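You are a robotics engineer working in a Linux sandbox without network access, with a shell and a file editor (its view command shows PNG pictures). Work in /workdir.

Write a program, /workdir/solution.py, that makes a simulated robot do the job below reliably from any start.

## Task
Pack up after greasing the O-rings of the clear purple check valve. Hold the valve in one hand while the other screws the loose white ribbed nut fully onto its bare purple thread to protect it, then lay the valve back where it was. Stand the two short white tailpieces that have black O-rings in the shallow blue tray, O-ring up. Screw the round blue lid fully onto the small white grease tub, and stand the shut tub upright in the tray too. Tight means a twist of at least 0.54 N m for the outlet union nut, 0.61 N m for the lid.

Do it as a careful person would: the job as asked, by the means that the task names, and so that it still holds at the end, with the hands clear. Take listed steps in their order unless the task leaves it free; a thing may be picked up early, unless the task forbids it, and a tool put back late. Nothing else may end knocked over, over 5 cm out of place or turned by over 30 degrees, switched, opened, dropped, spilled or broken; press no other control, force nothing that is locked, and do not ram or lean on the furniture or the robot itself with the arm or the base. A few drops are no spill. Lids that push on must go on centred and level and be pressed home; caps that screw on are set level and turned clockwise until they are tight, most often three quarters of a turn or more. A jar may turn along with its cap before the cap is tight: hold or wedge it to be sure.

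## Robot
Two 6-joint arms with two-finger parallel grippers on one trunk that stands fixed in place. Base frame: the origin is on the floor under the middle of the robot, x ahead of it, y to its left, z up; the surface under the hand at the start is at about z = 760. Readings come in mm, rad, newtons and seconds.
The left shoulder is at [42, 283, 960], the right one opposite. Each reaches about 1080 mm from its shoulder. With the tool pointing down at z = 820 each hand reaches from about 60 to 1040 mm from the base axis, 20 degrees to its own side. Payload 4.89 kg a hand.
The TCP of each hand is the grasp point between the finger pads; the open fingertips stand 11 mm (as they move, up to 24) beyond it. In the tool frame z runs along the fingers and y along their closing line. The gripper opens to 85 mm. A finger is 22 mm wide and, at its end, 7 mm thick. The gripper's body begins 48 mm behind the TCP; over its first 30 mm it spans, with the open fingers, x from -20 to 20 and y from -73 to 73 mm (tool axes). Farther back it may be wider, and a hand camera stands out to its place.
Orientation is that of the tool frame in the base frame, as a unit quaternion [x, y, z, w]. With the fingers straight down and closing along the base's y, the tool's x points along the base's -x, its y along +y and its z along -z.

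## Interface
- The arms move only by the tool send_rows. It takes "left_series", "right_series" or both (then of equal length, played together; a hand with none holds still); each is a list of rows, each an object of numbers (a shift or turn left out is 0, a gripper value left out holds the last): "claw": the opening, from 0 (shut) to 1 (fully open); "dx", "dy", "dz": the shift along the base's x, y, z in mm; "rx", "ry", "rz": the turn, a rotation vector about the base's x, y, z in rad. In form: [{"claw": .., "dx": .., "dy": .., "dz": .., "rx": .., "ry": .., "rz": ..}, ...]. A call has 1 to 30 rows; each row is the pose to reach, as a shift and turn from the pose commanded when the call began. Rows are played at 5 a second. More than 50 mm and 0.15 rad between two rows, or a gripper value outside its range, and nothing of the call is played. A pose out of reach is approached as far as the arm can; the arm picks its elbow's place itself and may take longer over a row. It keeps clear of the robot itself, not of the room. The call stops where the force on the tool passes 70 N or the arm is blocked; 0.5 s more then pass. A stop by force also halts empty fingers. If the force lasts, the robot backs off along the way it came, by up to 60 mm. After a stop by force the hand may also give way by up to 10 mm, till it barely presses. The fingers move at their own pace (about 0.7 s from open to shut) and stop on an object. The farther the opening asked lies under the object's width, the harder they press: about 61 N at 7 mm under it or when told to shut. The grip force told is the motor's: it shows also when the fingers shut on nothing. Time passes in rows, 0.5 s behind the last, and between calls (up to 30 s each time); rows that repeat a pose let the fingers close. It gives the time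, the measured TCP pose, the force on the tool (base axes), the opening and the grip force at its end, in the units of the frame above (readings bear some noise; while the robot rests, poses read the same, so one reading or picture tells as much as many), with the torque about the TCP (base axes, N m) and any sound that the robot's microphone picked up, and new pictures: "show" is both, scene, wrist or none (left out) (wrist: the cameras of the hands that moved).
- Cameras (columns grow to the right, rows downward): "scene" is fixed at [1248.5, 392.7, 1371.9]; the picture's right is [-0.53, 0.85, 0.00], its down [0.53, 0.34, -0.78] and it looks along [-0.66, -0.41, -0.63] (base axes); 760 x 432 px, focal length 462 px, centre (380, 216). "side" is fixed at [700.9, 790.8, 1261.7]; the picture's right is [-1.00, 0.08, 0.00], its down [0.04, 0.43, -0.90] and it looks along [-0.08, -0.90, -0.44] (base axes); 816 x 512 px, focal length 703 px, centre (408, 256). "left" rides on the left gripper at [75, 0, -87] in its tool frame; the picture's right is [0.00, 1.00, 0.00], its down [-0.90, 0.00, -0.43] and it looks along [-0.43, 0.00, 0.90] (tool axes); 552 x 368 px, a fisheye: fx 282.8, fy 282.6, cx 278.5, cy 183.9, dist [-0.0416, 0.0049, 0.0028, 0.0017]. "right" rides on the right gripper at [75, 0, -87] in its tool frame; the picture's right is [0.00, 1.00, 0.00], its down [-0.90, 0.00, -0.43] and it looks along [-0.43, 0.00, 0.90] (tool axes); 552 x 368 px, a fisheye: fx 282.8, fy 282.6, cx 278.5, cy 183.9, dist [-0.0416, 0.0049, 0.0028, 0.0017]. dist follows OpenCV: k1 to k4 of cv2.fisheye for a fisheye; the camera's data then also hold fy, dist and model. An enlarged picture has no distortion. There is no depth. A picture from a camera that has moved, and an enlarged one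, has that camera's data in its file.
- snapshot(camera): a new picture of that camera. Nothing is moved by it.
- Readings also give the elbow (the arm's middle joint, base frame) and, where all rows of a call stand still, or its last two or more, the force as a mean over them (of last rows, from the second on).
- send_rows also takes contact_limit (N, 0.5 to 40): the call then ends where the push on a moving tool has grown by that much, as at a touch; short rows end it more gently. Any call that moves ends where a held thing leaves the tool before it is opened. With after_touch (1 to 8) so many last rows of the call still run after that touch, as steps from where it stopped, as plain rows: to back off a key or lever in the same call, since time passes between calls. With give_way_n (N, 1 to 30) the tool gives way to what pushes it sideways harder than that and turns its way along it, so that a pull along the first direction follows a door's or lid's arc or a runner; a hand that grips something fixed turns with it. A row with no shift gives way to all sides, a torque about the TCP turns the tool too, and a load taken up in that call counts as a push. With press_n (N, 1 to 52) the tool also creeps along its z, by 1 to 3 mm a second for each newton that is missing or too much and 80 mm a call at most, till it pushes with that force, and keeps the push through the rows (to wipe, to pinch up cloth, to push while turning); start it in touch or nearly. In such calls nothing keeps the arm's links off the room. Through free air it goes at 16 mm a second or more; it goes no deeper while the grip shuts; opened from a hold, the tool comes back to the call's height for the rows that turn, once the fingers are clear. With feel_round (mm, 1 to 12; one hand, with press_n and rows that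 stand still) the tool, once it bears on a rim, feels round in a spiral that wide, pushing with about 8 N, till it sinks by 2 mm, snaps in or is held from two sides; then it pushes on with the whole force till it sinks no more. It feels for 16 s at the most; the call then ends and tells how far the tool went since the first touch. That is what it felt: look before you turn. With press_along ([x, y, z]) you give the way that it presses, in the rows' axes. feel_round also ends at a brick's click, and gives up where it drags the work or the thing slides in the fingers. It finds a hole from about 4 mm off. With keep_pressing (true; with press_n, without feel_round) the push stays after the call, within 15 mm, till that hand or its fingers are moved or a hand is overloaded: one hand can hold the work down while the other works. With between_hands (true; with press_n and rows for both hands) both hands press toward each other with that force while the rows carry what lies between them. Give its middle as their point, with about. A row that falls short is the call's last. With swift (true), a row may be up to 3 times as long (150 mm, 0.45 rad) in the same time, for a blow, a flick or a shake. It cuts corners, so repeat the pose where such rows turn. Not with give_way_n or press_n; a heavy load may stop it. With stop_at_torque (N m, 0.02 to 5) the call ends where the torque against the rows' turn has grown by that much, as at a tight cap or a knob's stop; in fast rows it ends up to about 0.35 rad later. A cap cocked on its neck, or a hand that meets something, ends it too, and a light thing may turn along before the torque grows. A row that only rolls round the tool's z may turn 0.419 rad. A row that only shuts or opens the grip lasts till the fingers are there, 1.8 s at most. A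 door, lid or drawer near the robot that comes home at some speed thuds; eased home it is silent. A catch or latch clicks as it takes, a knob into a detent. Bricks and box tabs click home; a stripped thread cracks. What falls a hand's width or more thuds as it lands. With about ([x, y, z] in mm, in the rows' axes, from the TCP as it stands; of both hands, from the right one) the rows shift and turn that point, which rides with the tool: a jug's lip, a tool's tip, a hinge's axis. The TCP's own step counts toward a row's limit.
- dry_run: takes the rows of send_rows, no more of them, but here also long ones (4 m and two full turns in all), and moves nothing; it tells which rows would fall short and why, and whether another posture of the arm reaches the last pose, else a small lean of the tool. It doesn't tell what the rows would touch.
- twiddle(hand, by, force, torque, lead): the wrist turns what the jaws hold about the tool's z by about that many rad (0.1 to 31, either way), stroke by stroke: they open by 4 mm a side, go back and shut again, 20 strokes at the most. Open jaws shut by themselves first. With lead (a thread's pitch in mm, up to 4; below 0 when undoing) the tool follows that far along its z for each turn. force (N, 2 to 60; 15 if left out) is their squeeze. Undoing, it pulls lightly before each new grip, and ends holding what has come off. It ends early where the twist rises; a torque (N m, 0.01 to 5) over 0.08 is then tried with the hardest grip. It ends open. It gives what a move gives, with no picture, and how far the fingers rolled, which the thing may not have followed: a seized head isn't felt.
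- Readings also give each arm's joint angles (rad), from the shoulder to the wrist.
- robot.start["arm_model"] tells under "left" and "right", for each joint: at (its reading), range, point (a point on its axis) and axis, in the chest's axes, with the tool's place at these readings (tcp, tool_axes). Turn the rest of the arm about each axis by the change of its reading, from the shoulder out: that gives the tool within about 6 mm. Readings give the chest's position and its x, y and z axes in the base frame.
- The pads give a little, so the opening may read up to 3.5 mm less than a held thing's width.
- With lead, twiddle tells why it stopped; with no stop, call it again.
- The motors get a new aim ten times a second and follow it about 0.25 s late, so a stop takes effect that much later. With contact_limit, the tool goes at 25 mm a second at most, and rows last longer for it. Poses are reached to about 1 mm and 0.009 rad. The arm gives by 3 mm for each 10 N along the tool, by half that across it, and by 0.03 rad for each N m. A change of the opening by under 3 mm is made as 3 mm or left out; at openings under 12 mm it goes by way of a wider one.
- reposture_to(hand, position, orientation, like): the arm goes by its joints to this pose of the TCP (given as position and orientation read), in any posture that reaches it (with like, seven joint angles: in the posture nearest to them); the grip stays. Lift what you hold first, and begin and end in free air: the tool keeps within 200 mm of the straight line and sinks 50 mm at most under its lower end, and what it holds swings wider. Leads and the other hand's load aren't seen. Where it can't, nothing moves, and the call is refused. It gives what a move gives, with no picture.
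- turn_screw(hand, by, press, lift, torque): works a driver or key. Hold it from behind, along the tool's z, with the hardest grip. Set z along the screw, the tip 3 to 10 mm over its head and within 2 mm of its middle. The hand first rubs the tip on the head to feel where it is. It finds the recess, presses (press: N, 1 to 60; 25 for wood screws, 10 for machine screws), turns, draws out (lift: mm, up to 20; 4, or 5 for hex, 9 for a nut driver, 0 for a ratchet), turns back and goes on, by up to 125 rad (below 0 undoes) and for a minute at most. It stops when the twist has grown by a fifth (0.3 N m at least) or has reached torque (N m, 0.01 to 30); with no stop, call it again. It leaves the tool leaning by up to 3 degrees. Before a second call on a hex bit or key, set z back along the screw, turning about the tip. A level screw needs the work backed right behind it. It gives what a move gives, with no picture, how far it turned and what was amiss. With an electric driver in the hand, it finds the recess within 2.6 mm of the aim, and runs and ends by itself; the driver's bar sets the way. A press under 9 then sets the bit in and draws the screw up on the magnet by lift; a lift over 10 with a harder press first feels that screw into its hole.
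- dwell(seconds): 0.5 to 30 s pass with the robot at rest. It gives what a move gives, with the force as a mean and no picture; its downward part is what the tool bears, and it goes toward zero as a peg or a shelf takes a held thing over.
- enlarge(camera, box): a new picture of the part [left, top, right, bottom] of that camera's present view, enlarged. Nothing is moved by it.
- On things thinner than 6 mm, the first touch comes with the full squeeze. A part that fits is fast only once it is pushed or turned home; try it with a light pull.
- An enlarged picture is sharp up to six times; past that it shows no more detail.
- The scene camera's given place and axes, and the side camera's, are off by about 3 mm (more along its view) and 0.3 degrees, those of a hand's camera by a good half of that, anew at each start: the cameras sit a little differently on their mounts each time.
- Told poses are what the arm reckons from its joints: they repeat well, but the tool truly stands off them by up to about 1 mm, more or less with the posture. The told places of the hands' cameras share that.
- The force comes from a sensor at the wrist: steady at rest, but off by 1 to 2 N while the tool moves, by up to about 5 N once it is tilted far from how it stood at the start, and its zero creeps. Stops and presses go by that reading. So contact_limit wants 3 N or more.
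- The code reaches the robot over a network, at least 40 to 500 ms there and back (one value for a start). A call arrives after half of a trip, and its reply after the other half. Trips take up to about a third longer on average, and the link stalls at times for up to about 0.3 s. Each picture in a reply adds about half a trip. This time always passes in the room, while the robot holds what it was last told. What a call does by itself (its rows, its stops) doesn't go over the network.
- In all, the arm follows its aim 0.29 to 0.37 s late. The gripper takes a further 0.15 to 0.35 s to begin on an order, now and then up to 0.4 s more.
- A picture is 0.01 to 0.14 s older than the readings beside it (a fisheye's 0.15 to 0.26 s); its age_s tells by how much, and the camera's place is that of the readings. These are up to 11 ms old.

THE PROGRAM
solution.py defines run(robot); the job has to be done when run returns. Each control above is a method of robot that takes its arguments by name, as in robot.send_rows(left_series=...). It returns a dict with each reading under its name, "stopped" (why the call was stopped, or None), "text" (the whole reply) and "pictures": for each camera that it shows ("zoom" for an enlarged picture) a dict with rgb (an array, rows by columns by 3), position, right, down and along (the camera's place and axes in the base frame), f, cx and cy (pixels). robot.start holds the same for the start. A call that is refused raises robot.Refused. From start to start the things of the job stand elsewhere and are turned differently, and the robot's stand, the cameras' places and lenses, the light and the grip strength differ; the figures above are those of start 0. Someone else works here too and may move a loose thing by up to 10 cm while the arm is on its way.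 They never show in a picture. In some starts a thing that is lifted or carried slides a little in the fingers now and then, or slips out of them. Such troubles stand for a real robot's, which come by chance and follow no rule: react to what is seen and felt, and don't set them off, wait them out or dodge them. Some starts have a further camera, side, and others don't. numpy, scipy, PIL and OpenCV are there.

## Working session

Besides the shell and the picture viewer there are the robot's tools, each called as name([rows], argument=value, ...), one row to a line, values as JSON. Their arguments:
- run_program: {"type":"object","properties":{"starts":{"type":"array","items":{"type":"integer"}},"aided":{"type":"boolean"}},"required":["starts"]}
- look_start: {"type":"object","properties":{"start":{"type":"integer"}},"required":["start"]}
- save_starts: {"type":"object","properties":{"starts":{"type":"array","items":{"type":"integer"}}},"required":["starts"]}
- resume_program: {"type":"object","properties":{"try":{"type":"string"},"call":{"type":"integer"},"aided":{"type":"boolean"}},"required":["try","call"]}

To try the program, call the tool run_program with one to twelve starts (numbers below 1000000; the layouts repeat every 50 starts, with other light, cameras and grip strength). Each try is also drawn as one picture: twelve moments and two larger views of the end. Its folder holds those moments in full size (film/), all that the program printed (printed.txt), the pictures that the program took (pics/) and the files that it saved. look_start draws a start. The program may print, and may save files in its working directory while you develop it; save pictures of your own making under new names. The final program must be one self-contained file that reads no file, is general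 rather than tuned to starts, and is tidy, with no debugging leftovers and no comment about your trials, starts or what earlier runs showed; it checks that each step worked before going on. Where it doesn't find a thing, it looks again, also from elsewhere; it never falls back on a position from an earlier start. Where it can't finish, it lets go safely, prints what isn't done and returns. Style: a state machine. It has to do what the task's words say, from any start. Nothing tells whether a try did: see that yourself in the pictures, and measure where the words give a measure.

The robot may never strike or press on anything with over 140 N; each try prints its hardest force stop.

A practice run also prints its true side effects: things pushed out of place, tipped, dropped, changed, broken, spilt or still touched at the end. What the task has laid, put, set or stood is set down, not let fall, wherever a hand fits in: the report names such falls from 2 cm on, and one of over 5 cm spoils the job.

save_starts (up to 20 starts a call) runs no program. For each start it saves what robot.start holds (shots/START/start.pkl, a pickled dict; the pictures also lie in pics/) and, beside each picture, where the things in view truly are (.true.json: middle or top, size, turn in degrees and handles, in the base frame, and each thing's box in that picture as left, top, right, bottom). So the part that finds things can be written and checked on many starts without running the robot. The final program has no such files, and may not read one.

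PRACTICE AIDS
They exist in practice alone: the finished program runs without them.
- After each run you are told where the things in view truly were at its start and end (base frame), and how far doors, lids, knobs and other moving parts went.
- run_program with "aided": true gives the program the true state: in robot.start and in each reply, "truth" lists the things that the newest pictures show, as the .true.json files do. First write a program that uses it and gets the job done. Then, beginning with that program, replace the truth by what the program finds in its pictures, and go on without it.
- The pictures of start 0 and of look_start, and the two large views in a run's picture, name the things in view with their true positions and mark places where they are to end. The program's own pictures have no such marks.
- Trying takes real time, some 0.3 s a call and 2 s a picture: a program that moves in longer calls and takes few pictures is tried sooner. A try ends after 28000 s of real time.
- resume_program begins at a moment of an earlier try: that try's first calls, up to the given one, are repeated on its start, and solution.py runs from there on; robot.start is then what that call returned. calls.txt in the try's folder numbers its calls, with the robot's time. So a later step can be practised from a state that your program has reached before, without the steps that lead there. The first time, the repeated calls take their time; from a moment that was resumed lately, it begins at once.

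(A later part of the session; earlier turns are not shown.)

```bash
cd /workdir && cat src/h_job.py
```

```text
# ---------------------------------------------------------------- screwing

# neck, cap: the outlines of the bare neck and of the cap on it. end: how far the neck's end is
# from its part's origin. start: how far the cap drops over the neck before the thread takes.
# run: how far it then turns, at least. seat: how far down the neck it ends.
Thread = namedtuple("Thread", "neck cap end start run seat tight")

NUT_THREAD = Thread("valve end", "held nut", 63.0, 5.5, 19.0, 16.0, 0.54)
LID_THREAD = Thread("open tub", "lid top", 43.0, 8.5, 3.5, 11.5, 0.61)
TORQUE_MARGIN = 0.28
LID_SEAT = LID_THREAD.end - LID_THREAD.seat     # heights above the tub's foot
TUB_WAIST = 12.0


class Joint:
    """A cap in one hand, and the neck that it goes on."""

    def __init__(self, bench, hand, cap, body, thread, turned=0.0):
        self.bench, self.hand, self.cap, self.body, self.thread = bench, hand, cap, body, thread
        self.holder = bench.other(hand)
        self.idle_torque = hand.twist_felt
        self.turned = turned

    @property
    def neck(self):
        pose = self.holder.held if self.holder.load is self.body else self.body.pose
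        return pose.shifted(self.thread.end * pose.z)

    @property
    def depth(self):
        return float((self.neck.at - self.hand.held.at) @ self.neck.z)

    def sight(self, roll):
        """Measure the neck with the camera straight above it."""
        hand, holder = self.hand, self.holder
        for _ in range(3):
            neck = self.neck
            pose = hand.with_roll(Pose(neck.at + 70 * Z, aim(0.0)), roll)
            pose = pose.shifted(-pose.axes[:, 0] * hand.mount.at[0])
            self.bench.travel(hand, raised(pose, self.bench.safe_height(hand, pose)), settle=3)
            holder.check_load()
            if holder.load is self.body:
                found = measure_held(hand.look(neck.at, 55), self.thread.neck, holder.held, holder.pose.axes)
                if found.support < 0.55:
                    raise Mishap(f"the {self.body.name} sits badly in the {holder.name} hand")
                holder.grip = holder.pose.inverse() * found.pose
            else:
                self.bench.locate(hand, self.body)
            if apart(neck.at, self.neck.at) < 9:
                return self.neck.at
        raise Mishap(f"the {self.body.name} does not stay put")

    def find_neck(self):
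        """Two looks from opposite sides cancel the camera's error, and tell it."""
        first, second = self.sight(np.pi - ROLL_LIMIT), self.sight(-ROLL_LIMIT)
        error = (second - first) / 2 * [1, 1, 0]
        if np.linalg.norm(error) < 4:
            self.hand.camera_error = self.hand.camera_error + error @ self.hand.pose.axes
            if self.holder.load is self.body:
                self.holder.grip = self.holder.grip.shifted(-error @ self.holder.pose.axes)
            else:
                self.body.pose = self.body.pose.shifted(-error)

    def coaxial(self, depth):
        """The tool's pose that has the cap level on the neck's axis, that far down it."""
        neck, held = self.neck, self.hand.held
        return Pose(neck.at - depth * neck.z, swing(held.z, neck.z) @ held.axes) * self.hand.grip.inverse()

    def set_cap(self):
        """Lower the cap over the neck till it rests on the thread."""
        hand, thread = self.hand, self.thread
        for _ in range(4):
            self.find_neck()
            hand.check_grip()
            hand.move(self.coaxial(-30.0), settle=0)
            hand.align(self.coaxial(-8.0), 0.4)
            self.idle_torque = hand.torque()
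            touched = hand.feel(self.coaxial(thread.start + 9), 1.5, limit=4.0)
            if touched and -2 < self.depth < thread.start / 2:
                hand.send([{}] * 3, press_n=10.0, feel_round=4.0)
            if touched and self.depth > thread.start / 2:
                self.cap.fitted = True
                return
            hand.move(hand.pose.shifted(35 * Z))
        raise Mishap(f"the {self.cap.name} does not go onto the {self.body.name}")

    def take_cap(self):
        """Measure the cap on the neck, and shut the open fingers on its middle."""
        hand, cap = self.hand, self.cap
        for _ in range(2):
            cap.pose = hand.find_between(cap, self.thread.cap, cap.pose)
            if angle(cap.pose.z, self.neck.z) < 0.05:
                cap.pose = standing(cap.pose.at, self.neck.z)
            hand.align(pinch_pose(cap.part, cap.pose, swing(hand.pose.z, -cap.pose.z) @ hand.pose.axes), 0.7)
            if hand.grasp(cap, cap.part.width):
                return
            hand.fingers(cap.part.width + 16)
        raise Mishap(f"the {cap.name} was lost while turning it")

    def come_to_cap(self):
        """Take hold of a cap that is on the neck already."""
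        hand, cap, neck = self.hand, self.cap, self.neck
        cap.pose = neck.shifted(-(self.thread.seat - 3) * neck.z)
        above = pinch_pose(cap.part, cap.pose, aim(0.0)).shifted((cap.part.height + 8) * Z)
        above = hand.with_roll(above, -2.0)
        hand.move(hand.reachable(Pose(np.r_[hand.pose.at[:2], above.at[2] + 20], hand.pose.axes)),
                  above.shifted(20 * Z), above, opening=cap.part.width + 20, settle=2)
        self.idle_torque = hand.twist_felt
        self.take_cap()

    def regrip(self):
        """Open, turn back, and take the cap again."""
        self.holder.check_load()
        self.hand.let_go(16.0)
        self.hand.roll_to(-ROLL_LIMIT)
        self.holder.check_load()
        self.take_cap()

    def turn(self, by, step, **options):
        """Turn the cap on, as far as one call and the wrist allow; tells whether it was stopped."""
        hand = self.hand
        if hand.roll > ROLL_LIMIT - 0.1 or np.hypot(*hand.reading("ft_force")[:2]) > 14:
            self.regrip()
        begun = hand.roll
        stopped = hand.twist(min(by, ROLL_LIMIT - begun, 30 * step - 1e-3), step, hand.held, **options)
        self.turned += hand.roll - begun
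        return stopped

    def run_down(self):
        """Turn the cap down till it meets something, slowly as it nears its seat."""
        limit = max(self.turned, self.thread.run) + 14
        for _ in range(50):
            left = self.thread.run - self.turned
            by, step = (left, 0.14) if left > 0.5 else (1.0, 0.033)
            if self.turn(by, step, press_n=6.0, stop_at_torque=0.25):
                return
            if self.turned > limit:
                break
        raise Mishap(f"the {self.cap.name} turns without getting tight")

    def tighten(self):
        """Add twist in small steps till it is well over what is asked; tells whether it got there."""
        torques = [0.0]
        while len(torques) < 30 and (len(torques) < 7 or max(torques) > 0.2):
            missing = self.thread.tight + TORQUE_MARGIN - torques[-1]
            if missing < 0:
                return True
            self.turn(np.clip(0.07 * missing, 0.025, 0.05), 0.03)
            torques.append((self.hand.twist_felt + self.hand.torque()) / 2 - self.idle_torque)
        return np.mean(torques[-5:]) > self.thread.tight + 0.05

    def screw_home(self):
        for _ in range(6):
            self.run_down()
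            if self.tighten():
                return
        raise Mishap(f"the {self.cap.name} does not get tight")

    def unscrew(self):
        """Turn a cap that has jammed back off the thread."""
        hand = self.hand
        hand.link.call("twiddle", hand=hand.name, by=-min(31.0, self.turned + 2.0), force=40.0, lead=-3.0)
        hand.fingers(0.0)
        self.turned = 0.0

    def leave_cap(self):
        """Open the fingers and lift them off the cap."""
        self.hand.let_go(16.0)
        self.hand.move(self.hand.pose.shifted(60 * Z), settle=0)

    def hand_over(self):
        """The holder lets go of the tub and draws back; the other hand keeps it by its lid."""
        hand, holder = self.hand, self.holder
        hand.hold(self.cap, hand.find_between(self.cap, self.thread.cap, hand.held))
        holder.let_go(20.0)
        hand.hold(self.body, hand.held.shifted(-LID_SEAT * hand.held.z))
        holder.move(holder.pose.shifted(-STAND_OFF * holder.pose.z), settle=0)
        self.bench.park(holder)

    def part(self):
        """Take the hands apart without dropping anything."""
        hand, holder, cap = self.hand, self.holder, self.cap
        if holder.load is self.bench.tub:
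            if not hand.load:
                hand.move(hand.pose.shifted(40 * Z), opening=FULL_OPENING)
                self.come_to_cap()
            self.hand_over()
        elif not (hand.load and cap.fitted):
            hand.move(hand.reachable(hand.pose.shifted(40 * Z)), settle=0)
        elif cap is self.bench.lid and hand.pose.at[2] > TABLE + 90:
            hand.hold(self.body, hand.held.shifted(-LID_SEAT * hand.held.z))
        elif cap is self.bench.lid or hand.feel(hand.pose.shifted(35 * Z), 2.0, limit=8.0):
            self.leave_cap()
        else:
            cap.fitted = False


# ---------------------------------------------------------------- the job

STATE_LIMIT = 120
MISHAP_LIMIT = 12
SURVEY_LIMIT = 4


class Job:
    """The state machine: each state is a method that returns the next state."""

    def __init__(self, robot):
        self.bench = Bench(robot)
        self.rescue = Rescue(self.bench)
        self.joint = None
        self.nut_tight = self.valve_back = self.lid_tight = False
        self.nut_turned = 0.0

    def run(self):
        state, mishaps = self.survey, 0
        for _ in range(STATE_LIMIT):
            try:
                state = state()
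            except Mishap as mishap:
                print(f"{state.__name__}: {mishap}")
                mishaps += 1
                state = self.recover if mishaps <= MISHAP_LIMIT else self.give_up
            if state is None:
                return
        self.give_up()

    def undone(self):
        bench = self.bench
        steps = {"screw the nut tight": self.nut_tight, "lay the valve back": self.valve_back,
                 "stand both tailpieces in the tray": all(map(bench.stowed, bench.tailpieces)),
                 "screw the lid tight": self.lid_tight, "stand the tub in the tray": self.lid_tight and bench.stowed(bench.tub)}
        return [step for step, done in steps.items() if not done]

    # ---- finding out what is to do

    def survey(self):
        bench, valve = self.bench, self.bench.valve
        valve.kind = "capped valve" if bench.nut.fitted else "valve"
        bench.tub.kind = "tub" if bench.lid.fitted else "open tub"
        for attempt in range(SURVEY_LIMIT):
            self.rescue.survey(bench.tour(attempt))
            if self.valve_back and valve.pose:
                self.valve_back = apart(valve.pose.at, valve.home.at) < 40
            missing = [thing for thing in bench.things if not thing.pose and not (thing is valve and self.valve_back)]
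            if not missing:
                return self.choose
        print("not found: " + ", ".join(thing.name for thing in missing))
        return self.give_up

    def choose(self):
        bench = self.bench
        if bench.carrying():
            return self.lay_valve if bench.carrying().load is bench.valve else self.put_down
        if any(thing.upset for thing in bench.things):
            return self.stand_up
        if not self.valve_back:
            return self.take_valve
        if not all(map(bench.stowed, bench.tailpieces)):
            return self.stow
        if not bench.lid.fitted:
            return self.take_lid
        if not self.lid_tight:
            return self.take_tub
        return self.inspect if bench.stowed(bench.tub) else self.stow

    # ---- the valve and its nut

    def take_valve(self):
        bench, (left, right) = self.bench, self.bench.hands
        if not bench.nut.fitted and bench.plan_grasp(right, bench.nut, 0.0)[0] > 25:
            bench.bring_near(right, bench.nut)
        hand = left if bench.plan_grasp(left, bench.valve, 0.0)[1] else right
        bench.take(hand, bench.valve)
        if self.nut_tight or hand is right:
            return self.lay_valve
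        hold = bench.holding_pose(left, right, np.array([590.0, -10.0, TABLE]))
        left.move(raised(left.pose, TABLE + 170), hold)
        self.joint = Joint(bench, right, bench.nut, bench.valve, NUT_THREAD, self.nut_turned * bench.nut.fitted)
        return self.retake_nut if bench.nut.fitted else self.take_nut

    def take_nut(self):
        bench, right = self.bench, self.joint.hand
        bench.take(right, bench.nut)
        neck = self.joint.neck.at
        beside = neck + 70 * Z + min(190.0, apart(neck, right.pose.at)) * heading(bearing(right.pose.at - neck))
        right.move(raised(right.pose, TABLE + 125), right.reachable(Pose(beside, right.pose.axes)), settle=0)
        self.joint.set_cap()
        return self.screw_nut

    def retake_nut(self):
        self.joint.come_to_cap()
        return self.screw_nut

    def screw_nut(self):
        bench, joint = self.bench, self.joint
        joint.screw_home()
        joint.hand.check_grip()
        if joint.turned < NUT_THREAD.run - 4 and joint.depth < NUT_THREAD.seat - 3:
            joint.unscrew()
            raise Mishap("the nut jammed before it was home")
        self.nut_tight, bench.valve.kind = True, "capped valve"
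        joint.leave_cap()
        bench.park(joint.hand)
        self.joint = None
        return self.lay_valve

    def lay_valve(self):
        bench, hand, home = self.bench, self.bench.carrying(), self.bench.valve.home
        for thing in bench.things:
            if thing is not bench.tray and any(apart(thing.pose.at, post) < post[2] + thing.part.radius
                                               for post in valve_posts(home)):
                bench.park(hand)
                bench.bring_near(bench.other(hand), thing)
        target = Pose(home.at, aim(bearing(home.z)))
        target = target.shifted(-target.axes @ hand.grip.at)
        hand.move(hand.reachable(raised(hand.pose, TABLE + 170)), raised(target, TABLE + 170))
        bench.set_down(hand, target)
        bench.locate(hand, bench.valve)
        bench.park(hand)
        laid = bench.valve.pose
        self.valve_back = self.nut_tight and apart(laid.at, home.at) < 32 and angle(laid.z, home.z) < 0.35
        return self.choose

    # ---- the tray

    def carrier(self, thing):
        """The hand that reaches both the thing and the tray best."""
        points = np.array([thing.pose.at, self.bench.tray.pose.at])
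        return min(self.bench.hands, key=lambda hand: max(np.linalg.norm(points[:, :2] - hand.base[:2], axis=1)))

    def slot(self, hand, thing):
        """The thing's place in the tray, chosen so that what follows has room too."""
        bench = self.bench
        others = [other for other in (*bench.tailpieces, bench.tub) if other is not thing]
        jobs = [(thing.part, hand)] + [(other.part, self.carrier(other)) for other in others if not bench.stowed(other)]
        posts = [post for other in others if bench.stowed(other) for post in other.posts()]
        return plan_slots(bench.tray.pose, jobs, posts)[0]

    def stow(self):
        bench = self.bench
        thing = next(thing for thing in (*bench.tailpieces, bench.tub) if not bench.stowed(thing))
        hand = self.carrier(thing)
        bench.park(bench.other(hand))
        foot, posts = self.slot(hand, thing), bench.obstacles(hand, [thing])

        def cost(tilt):
            poses = [pinch_pose(thing.part, standing(foot), aim(yaw, tilt, tilt > 0)) for yaw in headings(hand, foot, tilt)]
            return best_pose(hand, poses, thing.part.width + 11, posts)[0] + bench.plan_grasp(hand, thing, tilt)[0] + 4 * tilt

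        bench.take(hand, thing, min(TILTS, key=cost))
        for _ in range(3):
            bench.travel(hand, raised(bench.plan_put(hand, foot).shifted(55 * Z), TABLE + 150), settle=2)
            planned, foot = foot, bench.locate_tray(hand).place(foot)
            if apart(planned, foot) < 15:
                hand.move(bench.plan_put(hand, foot).shifted(55 * Z), settle=2)
                hand.check_grip()
                bench.set_down(hand, bench.plan_put(hand, foot))
                bench.locate(hand, thing)
                return self.choose
        raise Mishap("the tray does not stay put")

    # ---- the tub and its lid

    def take_lid(self):
        bench = self.bench
        hand = min(bench.hands, key=lambda h: max(apart(h.base, bench.tub.pose.at) + 75, apart(h.base, bench.lid.pose.at)))
        bench.take(hand, bench.lid)
        self.joint = Joint(bench, hand, bench.lid, bench.tub, LID_THREAD)
        self.joint.set_cap()
        return self.start_lid

    def start_lid(self):
        """Run the lid down on the table, till the tub turns along with it."""
        bench, joint, hand = self.bench, self.joint, self.joint.hand
        bench.tub.kind = "tub"
        if np.linalg.norm(pinch_pose(bench.lid.part, hand.held, hand.pose.axes).at - hand.pose.at) > 3.5:
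            joint.regrip()
        for _ in range(2):
            joint.turn(2.8, 0.14, press_n=20.0, stop_at_torque=0.4)
        hand.hold(bench.tub, hand.held.shifted(-LID_SEAT * hand.held.z))
        self.joint = None
        return self.hold_tub

    def take_tub(self):
        bench = self.bench
        bench.take(bench.nearest_hand(bench.tub.pose.at), bench.tub)
        return self.hold_tub

    def hold_tub(self):
        """Lift the tub by its lid, and take its body with the other hand."""
        bench, tub = self.bench, self.bench.tub
        hand = bench.carrying()
        holder = bench.other(hand)
        waist = bench.holding_pose(holder, hand, np.array([640.0, 0.0, TABLE]))
        foot = waist.at - TUB_WAIST * Z
        bench.travel(hand, hand.with_roll(Pose(foot + hand.grip.at[2] * Z, aim(0.0)), -2.0))
        holder.move(waist.shifted(-STAND_OFF * waist.z), waist.shifted(-65 * waist.z), opening=FULL_OPENING)
        hand.check_grip()
        hand.align(Pose(foot, swing(hand.held.z, Z) @ hand.held.axes) * hand.grip.inverse(), 1.0)
        tub.pose, lid_pose = hand.held, hand.held.shifted(LID_SEAT * hand.held.z)
        if holder.feel(waist) or not holder.grasp(tub, 2 * tub.part.radius):
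            if holder.opening < 30:
                bench.lid.fitted, tub.pose = False, None
                hand.hold(bench.lid, lid_pose)
            holder.fingers(FULL_OPENING)
            holder.move(waist.shifted(-STAND_OFF * waist.z))
            raise Mishap("the tub could not be held")
        hand.hold(bench.lid, lid_pose)
        self.joint = Joint(bench, hand, bench.lid, tub, LID_THREAD, LID_THREAD.run)
        return self.screw_lid

    def screw_lid(self):
        self.joint.screw_home()
        self.lid_tight = True
        self.joint.hand_over()
        self.joint = None
        return self.put_down

    # ---- ends

    def put_down(self):
        self.bench.put_aside(self.bench.carrying())
        return self.choose

    def stand_up(self):
        self.rescue.quarter_turn(next(thing for thing in self.bench.things if thing.upset))
        return self.choose

    def inspect(self):
        """See that all three still stand in the tray."""
        bench = self.bench
        hand = bench.nearest_hand(bench.tray.pose.at)
        bench.park(bench.other(hand))
        bench.look_down(hand, bench.tray.middle, 150.0)
        bench.locate_tray(hand)
        for thing in (*bench.tailpieces, bench.tub):
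            bench.locate(hand, thing)
        for hand in bench.hands:
            bench.park(hand)
        return self.choose if self.undone() else None

    def recover(self):
        """Free the hands, whatever they were doing; a new survey then tells how things stand."""
        bench, joint = self.bench, self.joint
        for hand in bench.hands:
            hand.check_load()
        if joint:
            if joint.cap is bench.nut:
                self.nut_turned = joint.turned
            joint.part()
            self.joint = None
        for hand in bench.hands:
            if hand.pose.at[2] < TABLE + 150:
                hand.play(hand.line(hand.pose, hand.reachable(hand.pose.shifted(40 * Z)), 20.0))
        return self.survey

    def give_up(self):
        """Lower what is held onto the table, draw the hands back and tell what is left to do."""
        bench, joint = self.bench, self.joint
        for hand in (joint.hand, joint.holder) if joint else bench.hands:
            try:
                if hand.load and hand.load.fitted and bench.other(hand).load:
                    joint.leave_cap()
                if hand.load:
                    bench.abandon(hand)
                bench.park(hand)
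            except Mishap as mishap:
                print(f"give_up: {mishap}")
        print("not done: " + ("; ".join(self.undone()) or "the last check"))
        return None


def run(robot):
    Job(robot).run()
```

```bash
cd /workdir && cat src/a_head.py src/b_vision.py src/c_fit.py
```

```text
"""Pack up after greasing a check valve's O-rings.

The left hand holds the valve upright while the right screws the loose nut on, and lays it
back. The two tailpieces go into the tray. The left hand screws the lid onto the tub, tightens
it while the right holds the tub, and stands the tub in the tray.

Lengths are in mm, angles in rad, forces in N and torques in N m, all in the base frame.
"""
from collections import namedtuple

import cv2
import numpy as np
from scipy.spatial.transform import Rotation

X, Y, Z = np.eye(3)
TABLE = 760.0
TABLE_CORNER = 250.0                        # the top lies where x - |y| is more than this
BENCH = (200.0, 1200.0, -500.0, 500.0)      # x and y limits of the area that is searched
VALVES = ("valve", "capped valve")          # the valve with its thread bare, and with the nut on


# ---------------------------------------------------------------- geometry

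def unit(v):
    return v / np.linalg.norm(v, axis=-1, keepdims=True)


def rot(vector):
    return Rotation.from_rotvec(vector).as_matrix()


def rotvec(matrix):
    return Rotation.from_matrix(matrix).as_rotvec()


def angle(a, b):
    return np.arctan2(np.linalg.norm(np.cross(a, b)), a @ b)


def swing(a, b):
    """The shortest rotation that takes direction a to direction b."""
    normal = np.cross(a, b)
    if np.linalg.norm(normal) < 1e-9:
        normal = np.cross(a, X if abs(a[0]) < 0.9 else Y)
    return rot(unit(normal) * angle(a, b))


def heading(yaw):
    return np.array([np.cos(yaw), np.sin(yaw), 0.0])


def bearing(v):
    return np.arctan2(v[1], v[0])


def level(point, height=0.0):
    """The point moved to that height above the table."""
    return np.array([point[0], point[1], TABLE + height])


def apart(a, b):
    return np.hypot(a[0] - b[0], a[1] - b[1])


def aim(yaw, tilt=0.0, camera_ahead=False):
    """Tool axes whose fingers lean by tilt from straight down toward the heading yaw."""
    axes = rot(Z * yaw) @ rot(-Y * tilt) @ np.diag([-1.0, 1.0, -1.0])
    return axes @ np.diag([-1.0, -1.0, 1.0]) if camera_ahead else axes


class Pose(namedtuple("Pose", "at axes")):
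    """A place and its axes (as columns). A round part's origin is the middle of its foot."""

    @property
    def z(self):
        return self.axes[:, 2]

    def __mul__(self, other):
        return Pose(self.at + self.axes @ other.at, self.axes @ other.axes)

    def inverse(self):
        return Pose(-self.axes.T @ self.at, self.axes.T)

    def place(self, points):
        return self.at + np.asarray(points) @ self.axes.T

    def shifted(self, shift):
        return Pose(self.at + shift, self.axes)

    def turned(self, turn, about):
        return Pose(about + turn @ (self.at - about), turn @ self.axes)


def standing(at, axis=Z):
    return Pose(np.asarray(at, float), swing(Z, axis))


# ---------------------------------------------------------------- pictures

class Camera:
    """A pinhole or fisheye camera; its pose has the picture's right, down and along as axes."""

    def __init__(self, lens, pose=None):
        self.picture = lens
        self.pose = pose or Pose(np.asarray(lens["position"], float),
                                 np.array([lens["right"], lens["down"], lens["along"]], float).T)
        self.eye = self.pose.at
        self.height, self.width = lens["rgb"].shape[:2]

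    def project(self, points):
        c = self.picture
        x, y, z = np.moveaxis((np.asarray(points) - self.eye) @ self.pose.axes, -1, 0)
        if c.get("dist") is None:
            scale = 1.0 / np.maximum(z, 1e-3)
        else:
            r = np.hypot(x, y) + 1e-9
            t = np.minimum(np.arctan2(r, z), 1.5)
            scale = t * np.polyval(np.r_[np.asarray(c["dist"])[::-1], 1.0], t * t) / r
        return np.stack([c["cx"] + c["f"] * x * scale, c["cy"] + c.get("fy", c["f"]) * y * scale], -1)

    def pixels_per_mm(self, points):
        return self.picture["f"] / np.linalg.norm(np.asarray(points) - self.eye, axis=-1)

    def box(self, point, radius):
        """The part of the picture that shows a ball round the point, or None if it is out of sight."""
        size = np.array([self.width, self.height])
        middle, half = self.project(point), max(40.0, radius * self.pixels_per_mm(point))
        low, high = np.maximum(middle - half, 0), np.minimum(middle + half, size)
        return [int(v) for v in (*low, *high)] if np.all(high - low > 30) else None


class View(Camera):
    """A picture, split into layers of log brightness and colour with the colour cast taken out."""

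    def __init__(self, picture, error=0.0):
        pose = Camera(picture).pose
        super().__init__(picture, pose.shifted(-error))
        rgb = np.log(cv2.GaussianBlur(picture["rgb"].astype(np.float32), (0, 0), 0.8) + 10.0)
        light = rgb.mean(axis=2)
        r, g, b = np.moveaxis(rgb - np.median(rgb[light >= np.percentile(light, 65)], axis=0), 2, 0)
        self.layers = {"light": (r + g + b) / 3, "blue": b - r, "yellow": np.minimum(r, g) - b,
                       "purple": np.minimum(r - g + 0.08, (b - g) / 2),
                       "colour": np.maximum(np.maximum(r, g), b) - np.minimum(np.minimum(r, g), b)}

    def sample(self, layer, pixels):
        """The layer at a two-dimensional array of pixels; NaN outside of the picture."""
        pixels = np.clip(pixels, -10, 5000).astype(np.float32)
        return cv2.remap(self.layers[layer], pixels, None, cv2.INTER_LINEAR,
                         borderMode=cv2.BORDER_CONSTANT, borderValue=np.nan)


def grid(area, cell, height):
    x, y = np.meshgrid(np.arange(area[0], area[1], cell), np.arange(area[2], area[3], cell), indexing="ij")
    return np.stack([x, y, np.full_like(x, TABLE + height)], -1)


def around(point, reach):
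    return point[0] - reach, point[0] + reach, point[1] - reach, point[1] + reach


# How a standing part's top face looks: its height, and tests of the form (layer, radius a,
# radius b, none, full), met as layer(b) - layer(a) rises from none to full all round.
PATTERNS = {
    "nut": (29.0, [("light", 18, 25.5, 0.0, 0.25), ("light", 8, 25.5, 0.0, 0.25),
                   ("yellow", 10, 26, -0.07, -0.03), ("blue", 10, 26, -0.2, -0.1)]),
    "tailpiece": (32.0, [("light", 10, 17, 0.0, 0.35), ("light", 21, 17, -0.1, 0.1),
                         ("light", 3, 23.5, 0.0, 0.2), ("blue", 10, 24, -0.2, -0.1)]),
    "open tub": (43.0, [("yellow", 30, 8, 0.0, 0.08), ("yellow", 30, 16, 0.0, 0.05),
                        ("light", 19, 23, -0.04, 0.1)]),
    "lid": (15.0, [("blue", 40, 22, 0.1, 0.5), ("blue", 40, 8, 0.1, 0.5), ("blue", 31, 24, -0.1, 0.3)]),
    "tub": (46.5, [("blue", 40, 22, 0.1, 0.5), ("blue", 40, 8, 0.1, 0.5), ("blue", 31, 24, -0.1, 0.3)]),
}


def spot_round(view, kind, area, cell=2.0, count=4):
    """Places in the area where a part of this kind seems to stand, as (score, pose)."""
    height, tests = PATTERNS[kind]
    margin = int(np.ceil(41 / cell))
    points = grid(np.add(area, margin * cell * np.array([-1, 1, -1, 1])), cell, height)
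    pixels = view.project(points)
    inner = points[margin:-margin, margin:-margin]
    score = np.ones(inner.shape[:2], np.float32)
    for layer, a, b, none, full in tests:
        plane = cv2.GaussianBlur(view.sample(layer, pixels), (3, 3), 0.8 / cell)
        met = np.zeros_like(score)
        for turn in np.arange(16) * np.pi / 8:
            rings = []
            for radius in (a, b):
                i, j = margin + radius / cell * heading(turn)[:2]
                rings.append(cv2.warpAffine(plane, np.array([[1, 0, -j], [0, 1, -i]]), score.shape[::-1]))
            met += np.nan_to_num(np.clip((rings[1] - rings[0] - none) / (full - none), -1, 1)) / 16
        score *= np.maximum(met, 0)
    found = []
    smooth = cv2.GaussianBlur(score, (0, 0), 1.2 / cell)
    for _ in range(count):
        best = np.unravel_index(np.argmax(smooth), score.shape)
        if score[best] < 0.15:
            break
        found.append((float(score[best]), standing(level(inner[best]))))
        smooth[np.linalg.norm(inner - inner[best], axis=2) < 35] = score[best] = 0
    return found


def blobs(view, layer, threshold, area, height, gap):
    """The patches of a colour on a level plane, as the (x, y) of their cells of 2 by 2 mm."""
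    points = grid(area, 2.0, height)
    mask = (np.nan_to_num(view.sample(layer, view.project(points))) > threshold).astype(np.uint8)
    mask = cv2.morphologyEx(mask, cv2.MORPH_OPEN, np.ones((2, 2), np.uint8))
    mask = cv2.morphologyEx(mask, cv2.MORPH_CLOSE, cv2.getStructuringElement(cv2.MORPH_ELLIPSE, (gap, gap)))
    count, labels, stats, _ = cv2.connectedComponentsWithStats(mask)
    return [points[labels == i][:, :2].astype(np.float32) for i in range(1, count) if stats[i, cv2.CC_STAT_AREA] > 300]


def rectangle(cells):
    """Middle, length, width and heading of the smallest rectangle round the cells."""
    middle, (length, width), degrees = cv2.minAreaRect(cells)
    if length < width:
        return middle, width, length, np.radians(degrees + 90)
    return middle, length, width, np.radians(degrees)


def spot_tray(view, area):
    found = []
    for cells in blobs(view, "blue", 0.4, area, 12.0, 3):
        middle, length, width, yaw = rectangle(cells)
        score = np.exp(-((length - 175) / 35) ** 2 - ((width - 125) / 35) ** 2) * min(1, 4 * len(cells) / (length * width))
        found.append((score, Pose(level(middle), rot(Z * yaw))))
    return found


def spot_valve(view, area):
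    """Lying valves; which end is which is left to the outline."""
    found = []
    for cells in blobs(view, "purple", 0.06, area, 30.5, 15):
        middle, length, width, _ = rectangle(cells)
        yaw = bearing(np.linalg.eigh(np.cov(cells.T))[1][:, 1])
        score = np.exp(-((length - 120) / 50) ** 2 - ((width - 62) / 35) ** 2)
        found.append((score, standing(level(middle, 30.5), heading(yaw))))
    return found


def spot(view, kind, area):
    if kind == "tray":
        found = spot_tray(view, area)
    elif kind in VALVES:
        found = spot_valve(view, area)
    else:
        found = spot_round(view, kind, area)
    return sorted((f for f in found if f[0] > 0.15), key=lambda f: -f[0])


# ---------------------------------------------------------------- outlines

# An edge of a round part. "face" is a circle on an end face, "rim" the part of an end's border
# that stands out against the background, "flank" the two sides of a cylinder. `more` is the way
# the end faces (+1 or -1), or where the flank ends. `sign` tells whether the layer rises (+1)
# or falls (-1) outward across the edge, or may do either (0).
Edge = namedtuple("Edge", "shape height more radius layer sign")

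VALVE_BODY = [Edge("flank", -32.0, 32.0, 30.0, "light", 1), Edge("flank", 37.0, 42.0, 21.0, "light", 1),
              Edge("flank", -42.0, -37.0, 21.0, "light", 1)]
TAILPIECE_TOP = [Edge("face", 32.0, 1, 14.3, "light", 1), Edge("face", 32.0, 1, 19.15, "light", -1),
                 Edge("face", 32.0, 1, 22.15, "light", 1)]
LID_TOP = [Edge("rim", 14.5, 1, 27.0, "blue", -1), Edge("flank", 2.0, 13.0, 27.0, "blue", -1)]
SHUT_TUB = [Edge("rim", 46.0, 1, 27.0, "blue", -1), Edge("flank", 33.0, 44.0, 27.0, "blue", -1),
            Edge("rim", 27.5, -1, 27.5, "blue", -1), Edge("rim", 3.0, -1, 32.3, "light", 0)]
OUTLINES = {
    "nut": [Edge("face", 28.5, 1, 22.0, "light", 1)],
    "held nut": [Edge("face", 28.5, 1, 22.05, "light", 0), Edge("rim", 0.0, -1, 30.3, "light", 0),
                 Edge("rim", 28.15, 1, 29.3, "light", -1)],
    "tailpiece": TAILPIECE_TOP,
    "open tub": [Edge("face", 43.0, 1, 21.8, "light", 1), Edge("rim", 43.0, 1, 24.3, "light", -1)],
    "lid": LID_TOP + [Edge("rim", 0.0, -1, 27.0, "blue", -1)],
    "lid top": LID_TOP,
    "tub": SHUT_TUB,
    "valve": VALVE_BODY + [Edge("flank", 46.0, 60.0, 26.2, "light", 1), Edge("rim", 62.0, 1, 25.5, "light", 1)],
    "capped valve": VALVE_BODY,
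    "valve end": [Edge("rim", 60.5, 1, 26.35, "blue", -1), Edge("face", 63.0, 1, 16.05, "light", -1),
                  Edge("face", 35.9, 1, 15.7, "light", 1), Edge("face", -15.0, 1, 18.1, "light", -1)],
    "whole nut": [Edge("face", 28.5, 1, 22.05, "light", 1), Edge("face", 0.0, -1, 27.15, "light", 1),
                  Edge("rim", 28.15, 1, 29.3, "light", 0), Edge("rim", 0.0, -1, 29.6, "light", 0),
                  Edge("flank", 3.0, 26.0, 30.2, "light", 0)],
    "whole tailpiece": TAILPIECE_TOP + [Edge("face", 0.0, -1, 16.7, "light", 1), Edge("rim", 32.0, 1, 24.7, "light", 0),
                                        Edge("rim", 0.0, -1, 21.0, "light", 0), Edge("flank", 2.0, 18.0, 21.0, "light", 0)],
    "whole lid": LID_TOP + [Edge("rim", 0.0, -1, 27.0, "blue", -1), Edge("face", 0.0, -1, 25.0, "light", 1)],
    "whole tub": SHUT_TUB + [Edge("flank", 5.0, 15.0, 32.3, "light", 0)],
    "tray": [Edge("tray", 20.0, 1, (85.0, 60.0), "blue", -1), Edge("tray", 0.0, -1, (85.0, 60.0), "blue", -1)],
}

Fit = namedtuple("Fit", "pose support hits")


def edge_points(edge, eye):
    """Points, tangents and outward normals of what shows of an edge, in the part's axes."""
    if edge.shape == "flank":
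        half = np.arccos(min(1.0, edge.radius / np.hypot(eye[0], eye[1])))
        heights = np.arange(edge.height, edge.more + 0.1, 2.5)
        normals = np.repeat([heading(bearing(eye) + half), heading(bearing(eye) - half)], len(heights), axis=0)
        return normals * edge.radius + np.tile(heights, 2)[:, None] * Z, np.tile(Z, (len(normals), 1)), normals
    if edge.shape == "tray":
        normals = np.repeat([X, Y, -X, -Y], 15, axis=0)
        points = (normals + np.cross(Z, normals) * np.tile(np.linspace(-0.8, 0.8, 15), 4)[:, None]) * [*edge.radius, 0]
    else:
        normals = np.array([heading(a) for a in np.arange(60) * np.pi / 30])
        points = normals * edge.radius
    points = points + edge.height * Z
    face_shows = (eye[2] - edge.height) * edge.more > 0
    wall_shows = np.sum(normals * (eye - points), axis=1) > 0
    shows = np.full(len(points), face_shows) if edge.shape == "face" else wall_shows != face_shows
    return points[shows], np.cross(Z, normals)[shows], normals[shows]


def find_edges(view, outline, pose, reach):
    """Outline points, their normals in the picture, and how far (mm) along these the edge lies."""
    eye = pose.inverse().place(view.eye)
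    step = min(0.25, reach / 8)
    steps = np.arange(-reach - 3 * step, reach + 3.01 * step, step)
    rows = [(np.zeros((0, 3)), np.zeros((0, 2)), np.zeros(0))]
    for edge in OUTLINES[outline]:
        points, tangents, normals = edge_points(edge, eye)
        if not len(points):
            continue
        world = pose.place(points)
        pixels = view.project(world)
        along, outward = (view.project(pose.place(points + 0.05 * way)) - pixels for way in (tangents, normals))
        across = unit(along @ [[0.0, 1.0], [-1.0, 0.0]] + 1e-12)
        across *= np.sign(np.sum(across * outward, axis=1))[:, None]
        scale = view.pixels_per_mm(world)
        profile = view.sample(edge.layer, pixels[:, None] + steps[:, None] * (across * scale[:, None])[:, None])
        slope = cv2.GaussianBlur(np.gradient(profile, step, axis=1), (0, 1), 0.2 / step)
        inside = ~np.isnan(slope[:, len(steps) // 2])
        slope = np.nan_to_num(np.abs(slope) if edge.sign == 0 else slope * edge.sign)
        middle = slope[:, 1:-1]
        peaks = np.where((middle >= slope[:, :-2]) & (middle > slope[:, 2:]), np.maximum(middle, 0), 0)
        best = np.argmax(np.sqrt(peaks) * np.exp(-0.5 * (steps[1:-1] / reach) ** 2), axis=1)
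        before, top, after = (slope[np.arange(len(best)), best + k] for k in range(3))
        offset = steps[best + 1] + step * np.clip(0.5 * (after - before) / (2 * top - before - after + 1e-9), -1, 1)
        offset[peaks[np.arange(len(best)), best] < 0.035] = np.nan
        rows.append((world[inside], across[inside] / scale[inside, None], offset[inside]))
    return [np.concatenate(column) for column in zip(*rows)]


def edge_slopes(view, outline, pose, reach, frame):
    """How far the edges lie from the outline, and how that changes as the part moves along and about the frame."""
    world, across, offset = find_edges(view, outline, pose, reach)
    moves = np.array([*(np.broadcast_to(axis, world.shape) for axis in frame.T),
                      *(np.cross(axis, world - pose.at) for axis in frame.T)])
    slopes = np.sum((view.project(world + 1e-3 * moves) - view.project(world)) * across, axis=2).T / 1e-3
    return np.c_[offset, slopes][~np.isnan(offset)]


def fit(views, outline, guess, play, frame=np.eye(3), reach=5.0, close=0.6):
    """Move the part from the guess till its outline lies on the edges in the views.

    play: how far it is likely to be off, along and about the axes of frame. The support is
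    the share of the outline that has an edge closer than `close`; hits is how many points that is.
    """
    play = np.asarray(play, float)
    pose, change = guess, np.zeros(6)
    for width in np.geomspace(reach, 1.5 * close, 6):
        rows = np.vstack([edge_slopes(view, outline, pose, width, frame) for view in views])
        if len(rows) < 15:
            return Fit(guess, 0.0, 0)
        offset, slopes, step = rows[:, 0], rows[:, 1:] * play, np.zeros(6)
        for _ in range(6):
            weight = 20.0 / len(rows) / (0.15 * width) ** 2 / (1 + ((offset - slopes @ step) / (0.4 * width)) ** 2) ** 2
            step = np.linalg.solve(slopes.T @ (slopes * weight[:, None]) + np.eye(6),
                                   slopes.T @ (weight * offset) - change / np.maximum(play, 1e-9))
        change = change + step * play
        pose = Pose(guess.at + frame @ change[:3], rot(frame @ change[3:]) @ guess.axes)
    offset = np.concatenate([find_edges(view, outline, pose, 2.5 * close)[2] for view in views])
    hits = int(np.sum(np.abs(np.nan_to_num(offset, nan=9.0)) < close))
    return Fit(pose, hits / max(len(offset), 30), hits)


def best_fit(fits, enough=1.0):
    """The fit with the most support, or the first one that has enough."""
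    best = None
    for found in fits:
        if best is None or found.support > best.support:
            best = found
        if best.support > enough:
            break
    return best


def purple_share(view, valve, start, end):
    """How much of the valve's near side is purple between two places along its axis."""
    eye = valve.inverse().place(view.eye)
    points = [[22.0 * heading(bearing(eye) + a) + s * Z for a in np.linspace(-0.8, 0.8, 9)]
              for s in np.linspace(start, end, 7)]
    return float(np.mean(np.nan_to_num(view.sample("purple", view.project(valve.place(points)))) > 0.06))


def fit_valve(view, kind, guess):
    """Fit the lying valve; the support is cut where its ends have the wrong colours."""
    found = fit([view], kind, guess, [8, 8, 1, 0, 0, 0.15], close=1.0)
    inlet = purple_share(view, found.pose, -72, -54)
    outlet = purple_share(view, found.pose, 54, 72) if kind == "capped valve" else 1 - purple_share(view, found.pose, 48, 60)
    return found._replace(support=found.support * np.clip(1.3 - inlet - outlet, 0, 1))


def measure(view, kind, guess):
    """Fit a thing that rests on the table, or in the tray, near the guess."""
    if kind == "tray":
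        return fit([view], kind, guess, [10, 10, 1, 0, 0, 0.1], reach=14.0, close=1.2)
    if kind in VALVES:
        ways = (guess.z, -guess.z) if kind == "valve" else (guess.z,)
        return best_fit(fit_valve(view, kind, standing(guess.at - back * way + side * np.cross(Z, way), way))
                        for way in ways for back in range(-28, 33, 6) for side in (0, -6, 6))
    shifts = [np.zeros(3)] + [reach * heading(a) for reach in (4.0, 9.0) for a in np.arange(0, 6.2, 4.2 / reach)]
    return best_fit((fit([view], kind, guess.shifted(shift), [6, 6, 2, 0, 0, 0], reach=4.0) for shift in shifts), 0.9)


def measure_held(view, outline, guess, tool_axes):
    """Fit a thing between the fingers, which may have slid and tipped along their pads."""
    draws = np.random.default_rng(0).normal(size=(300, 4)) * [5.0, 2.0, 6.0, 0.07]
    best, merit = Fit(guess, 0.0, 0), 0.0
    for k, draw in enumerate(draws):
        *slide, tip = draw * min(k / 20, 1.15)
        start = guess.turned(rot(tool_axes[:, 1] * tip), guess.at).shifted(tool_axes @ slide)
        found = fit([view], outline, start, [3, 2, 3, 0.008, 0.06, 0.008], tool_axes, 3.0)
        if found.support - 0.3 * angle(found.pose.z, guess.z) > merit:
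            best, merit = found, found.support - 0.3 * angle(found.pose.z, guess.z)
        if merit > (0.88 if k < 60 else 0.74):
            break
    return best
```

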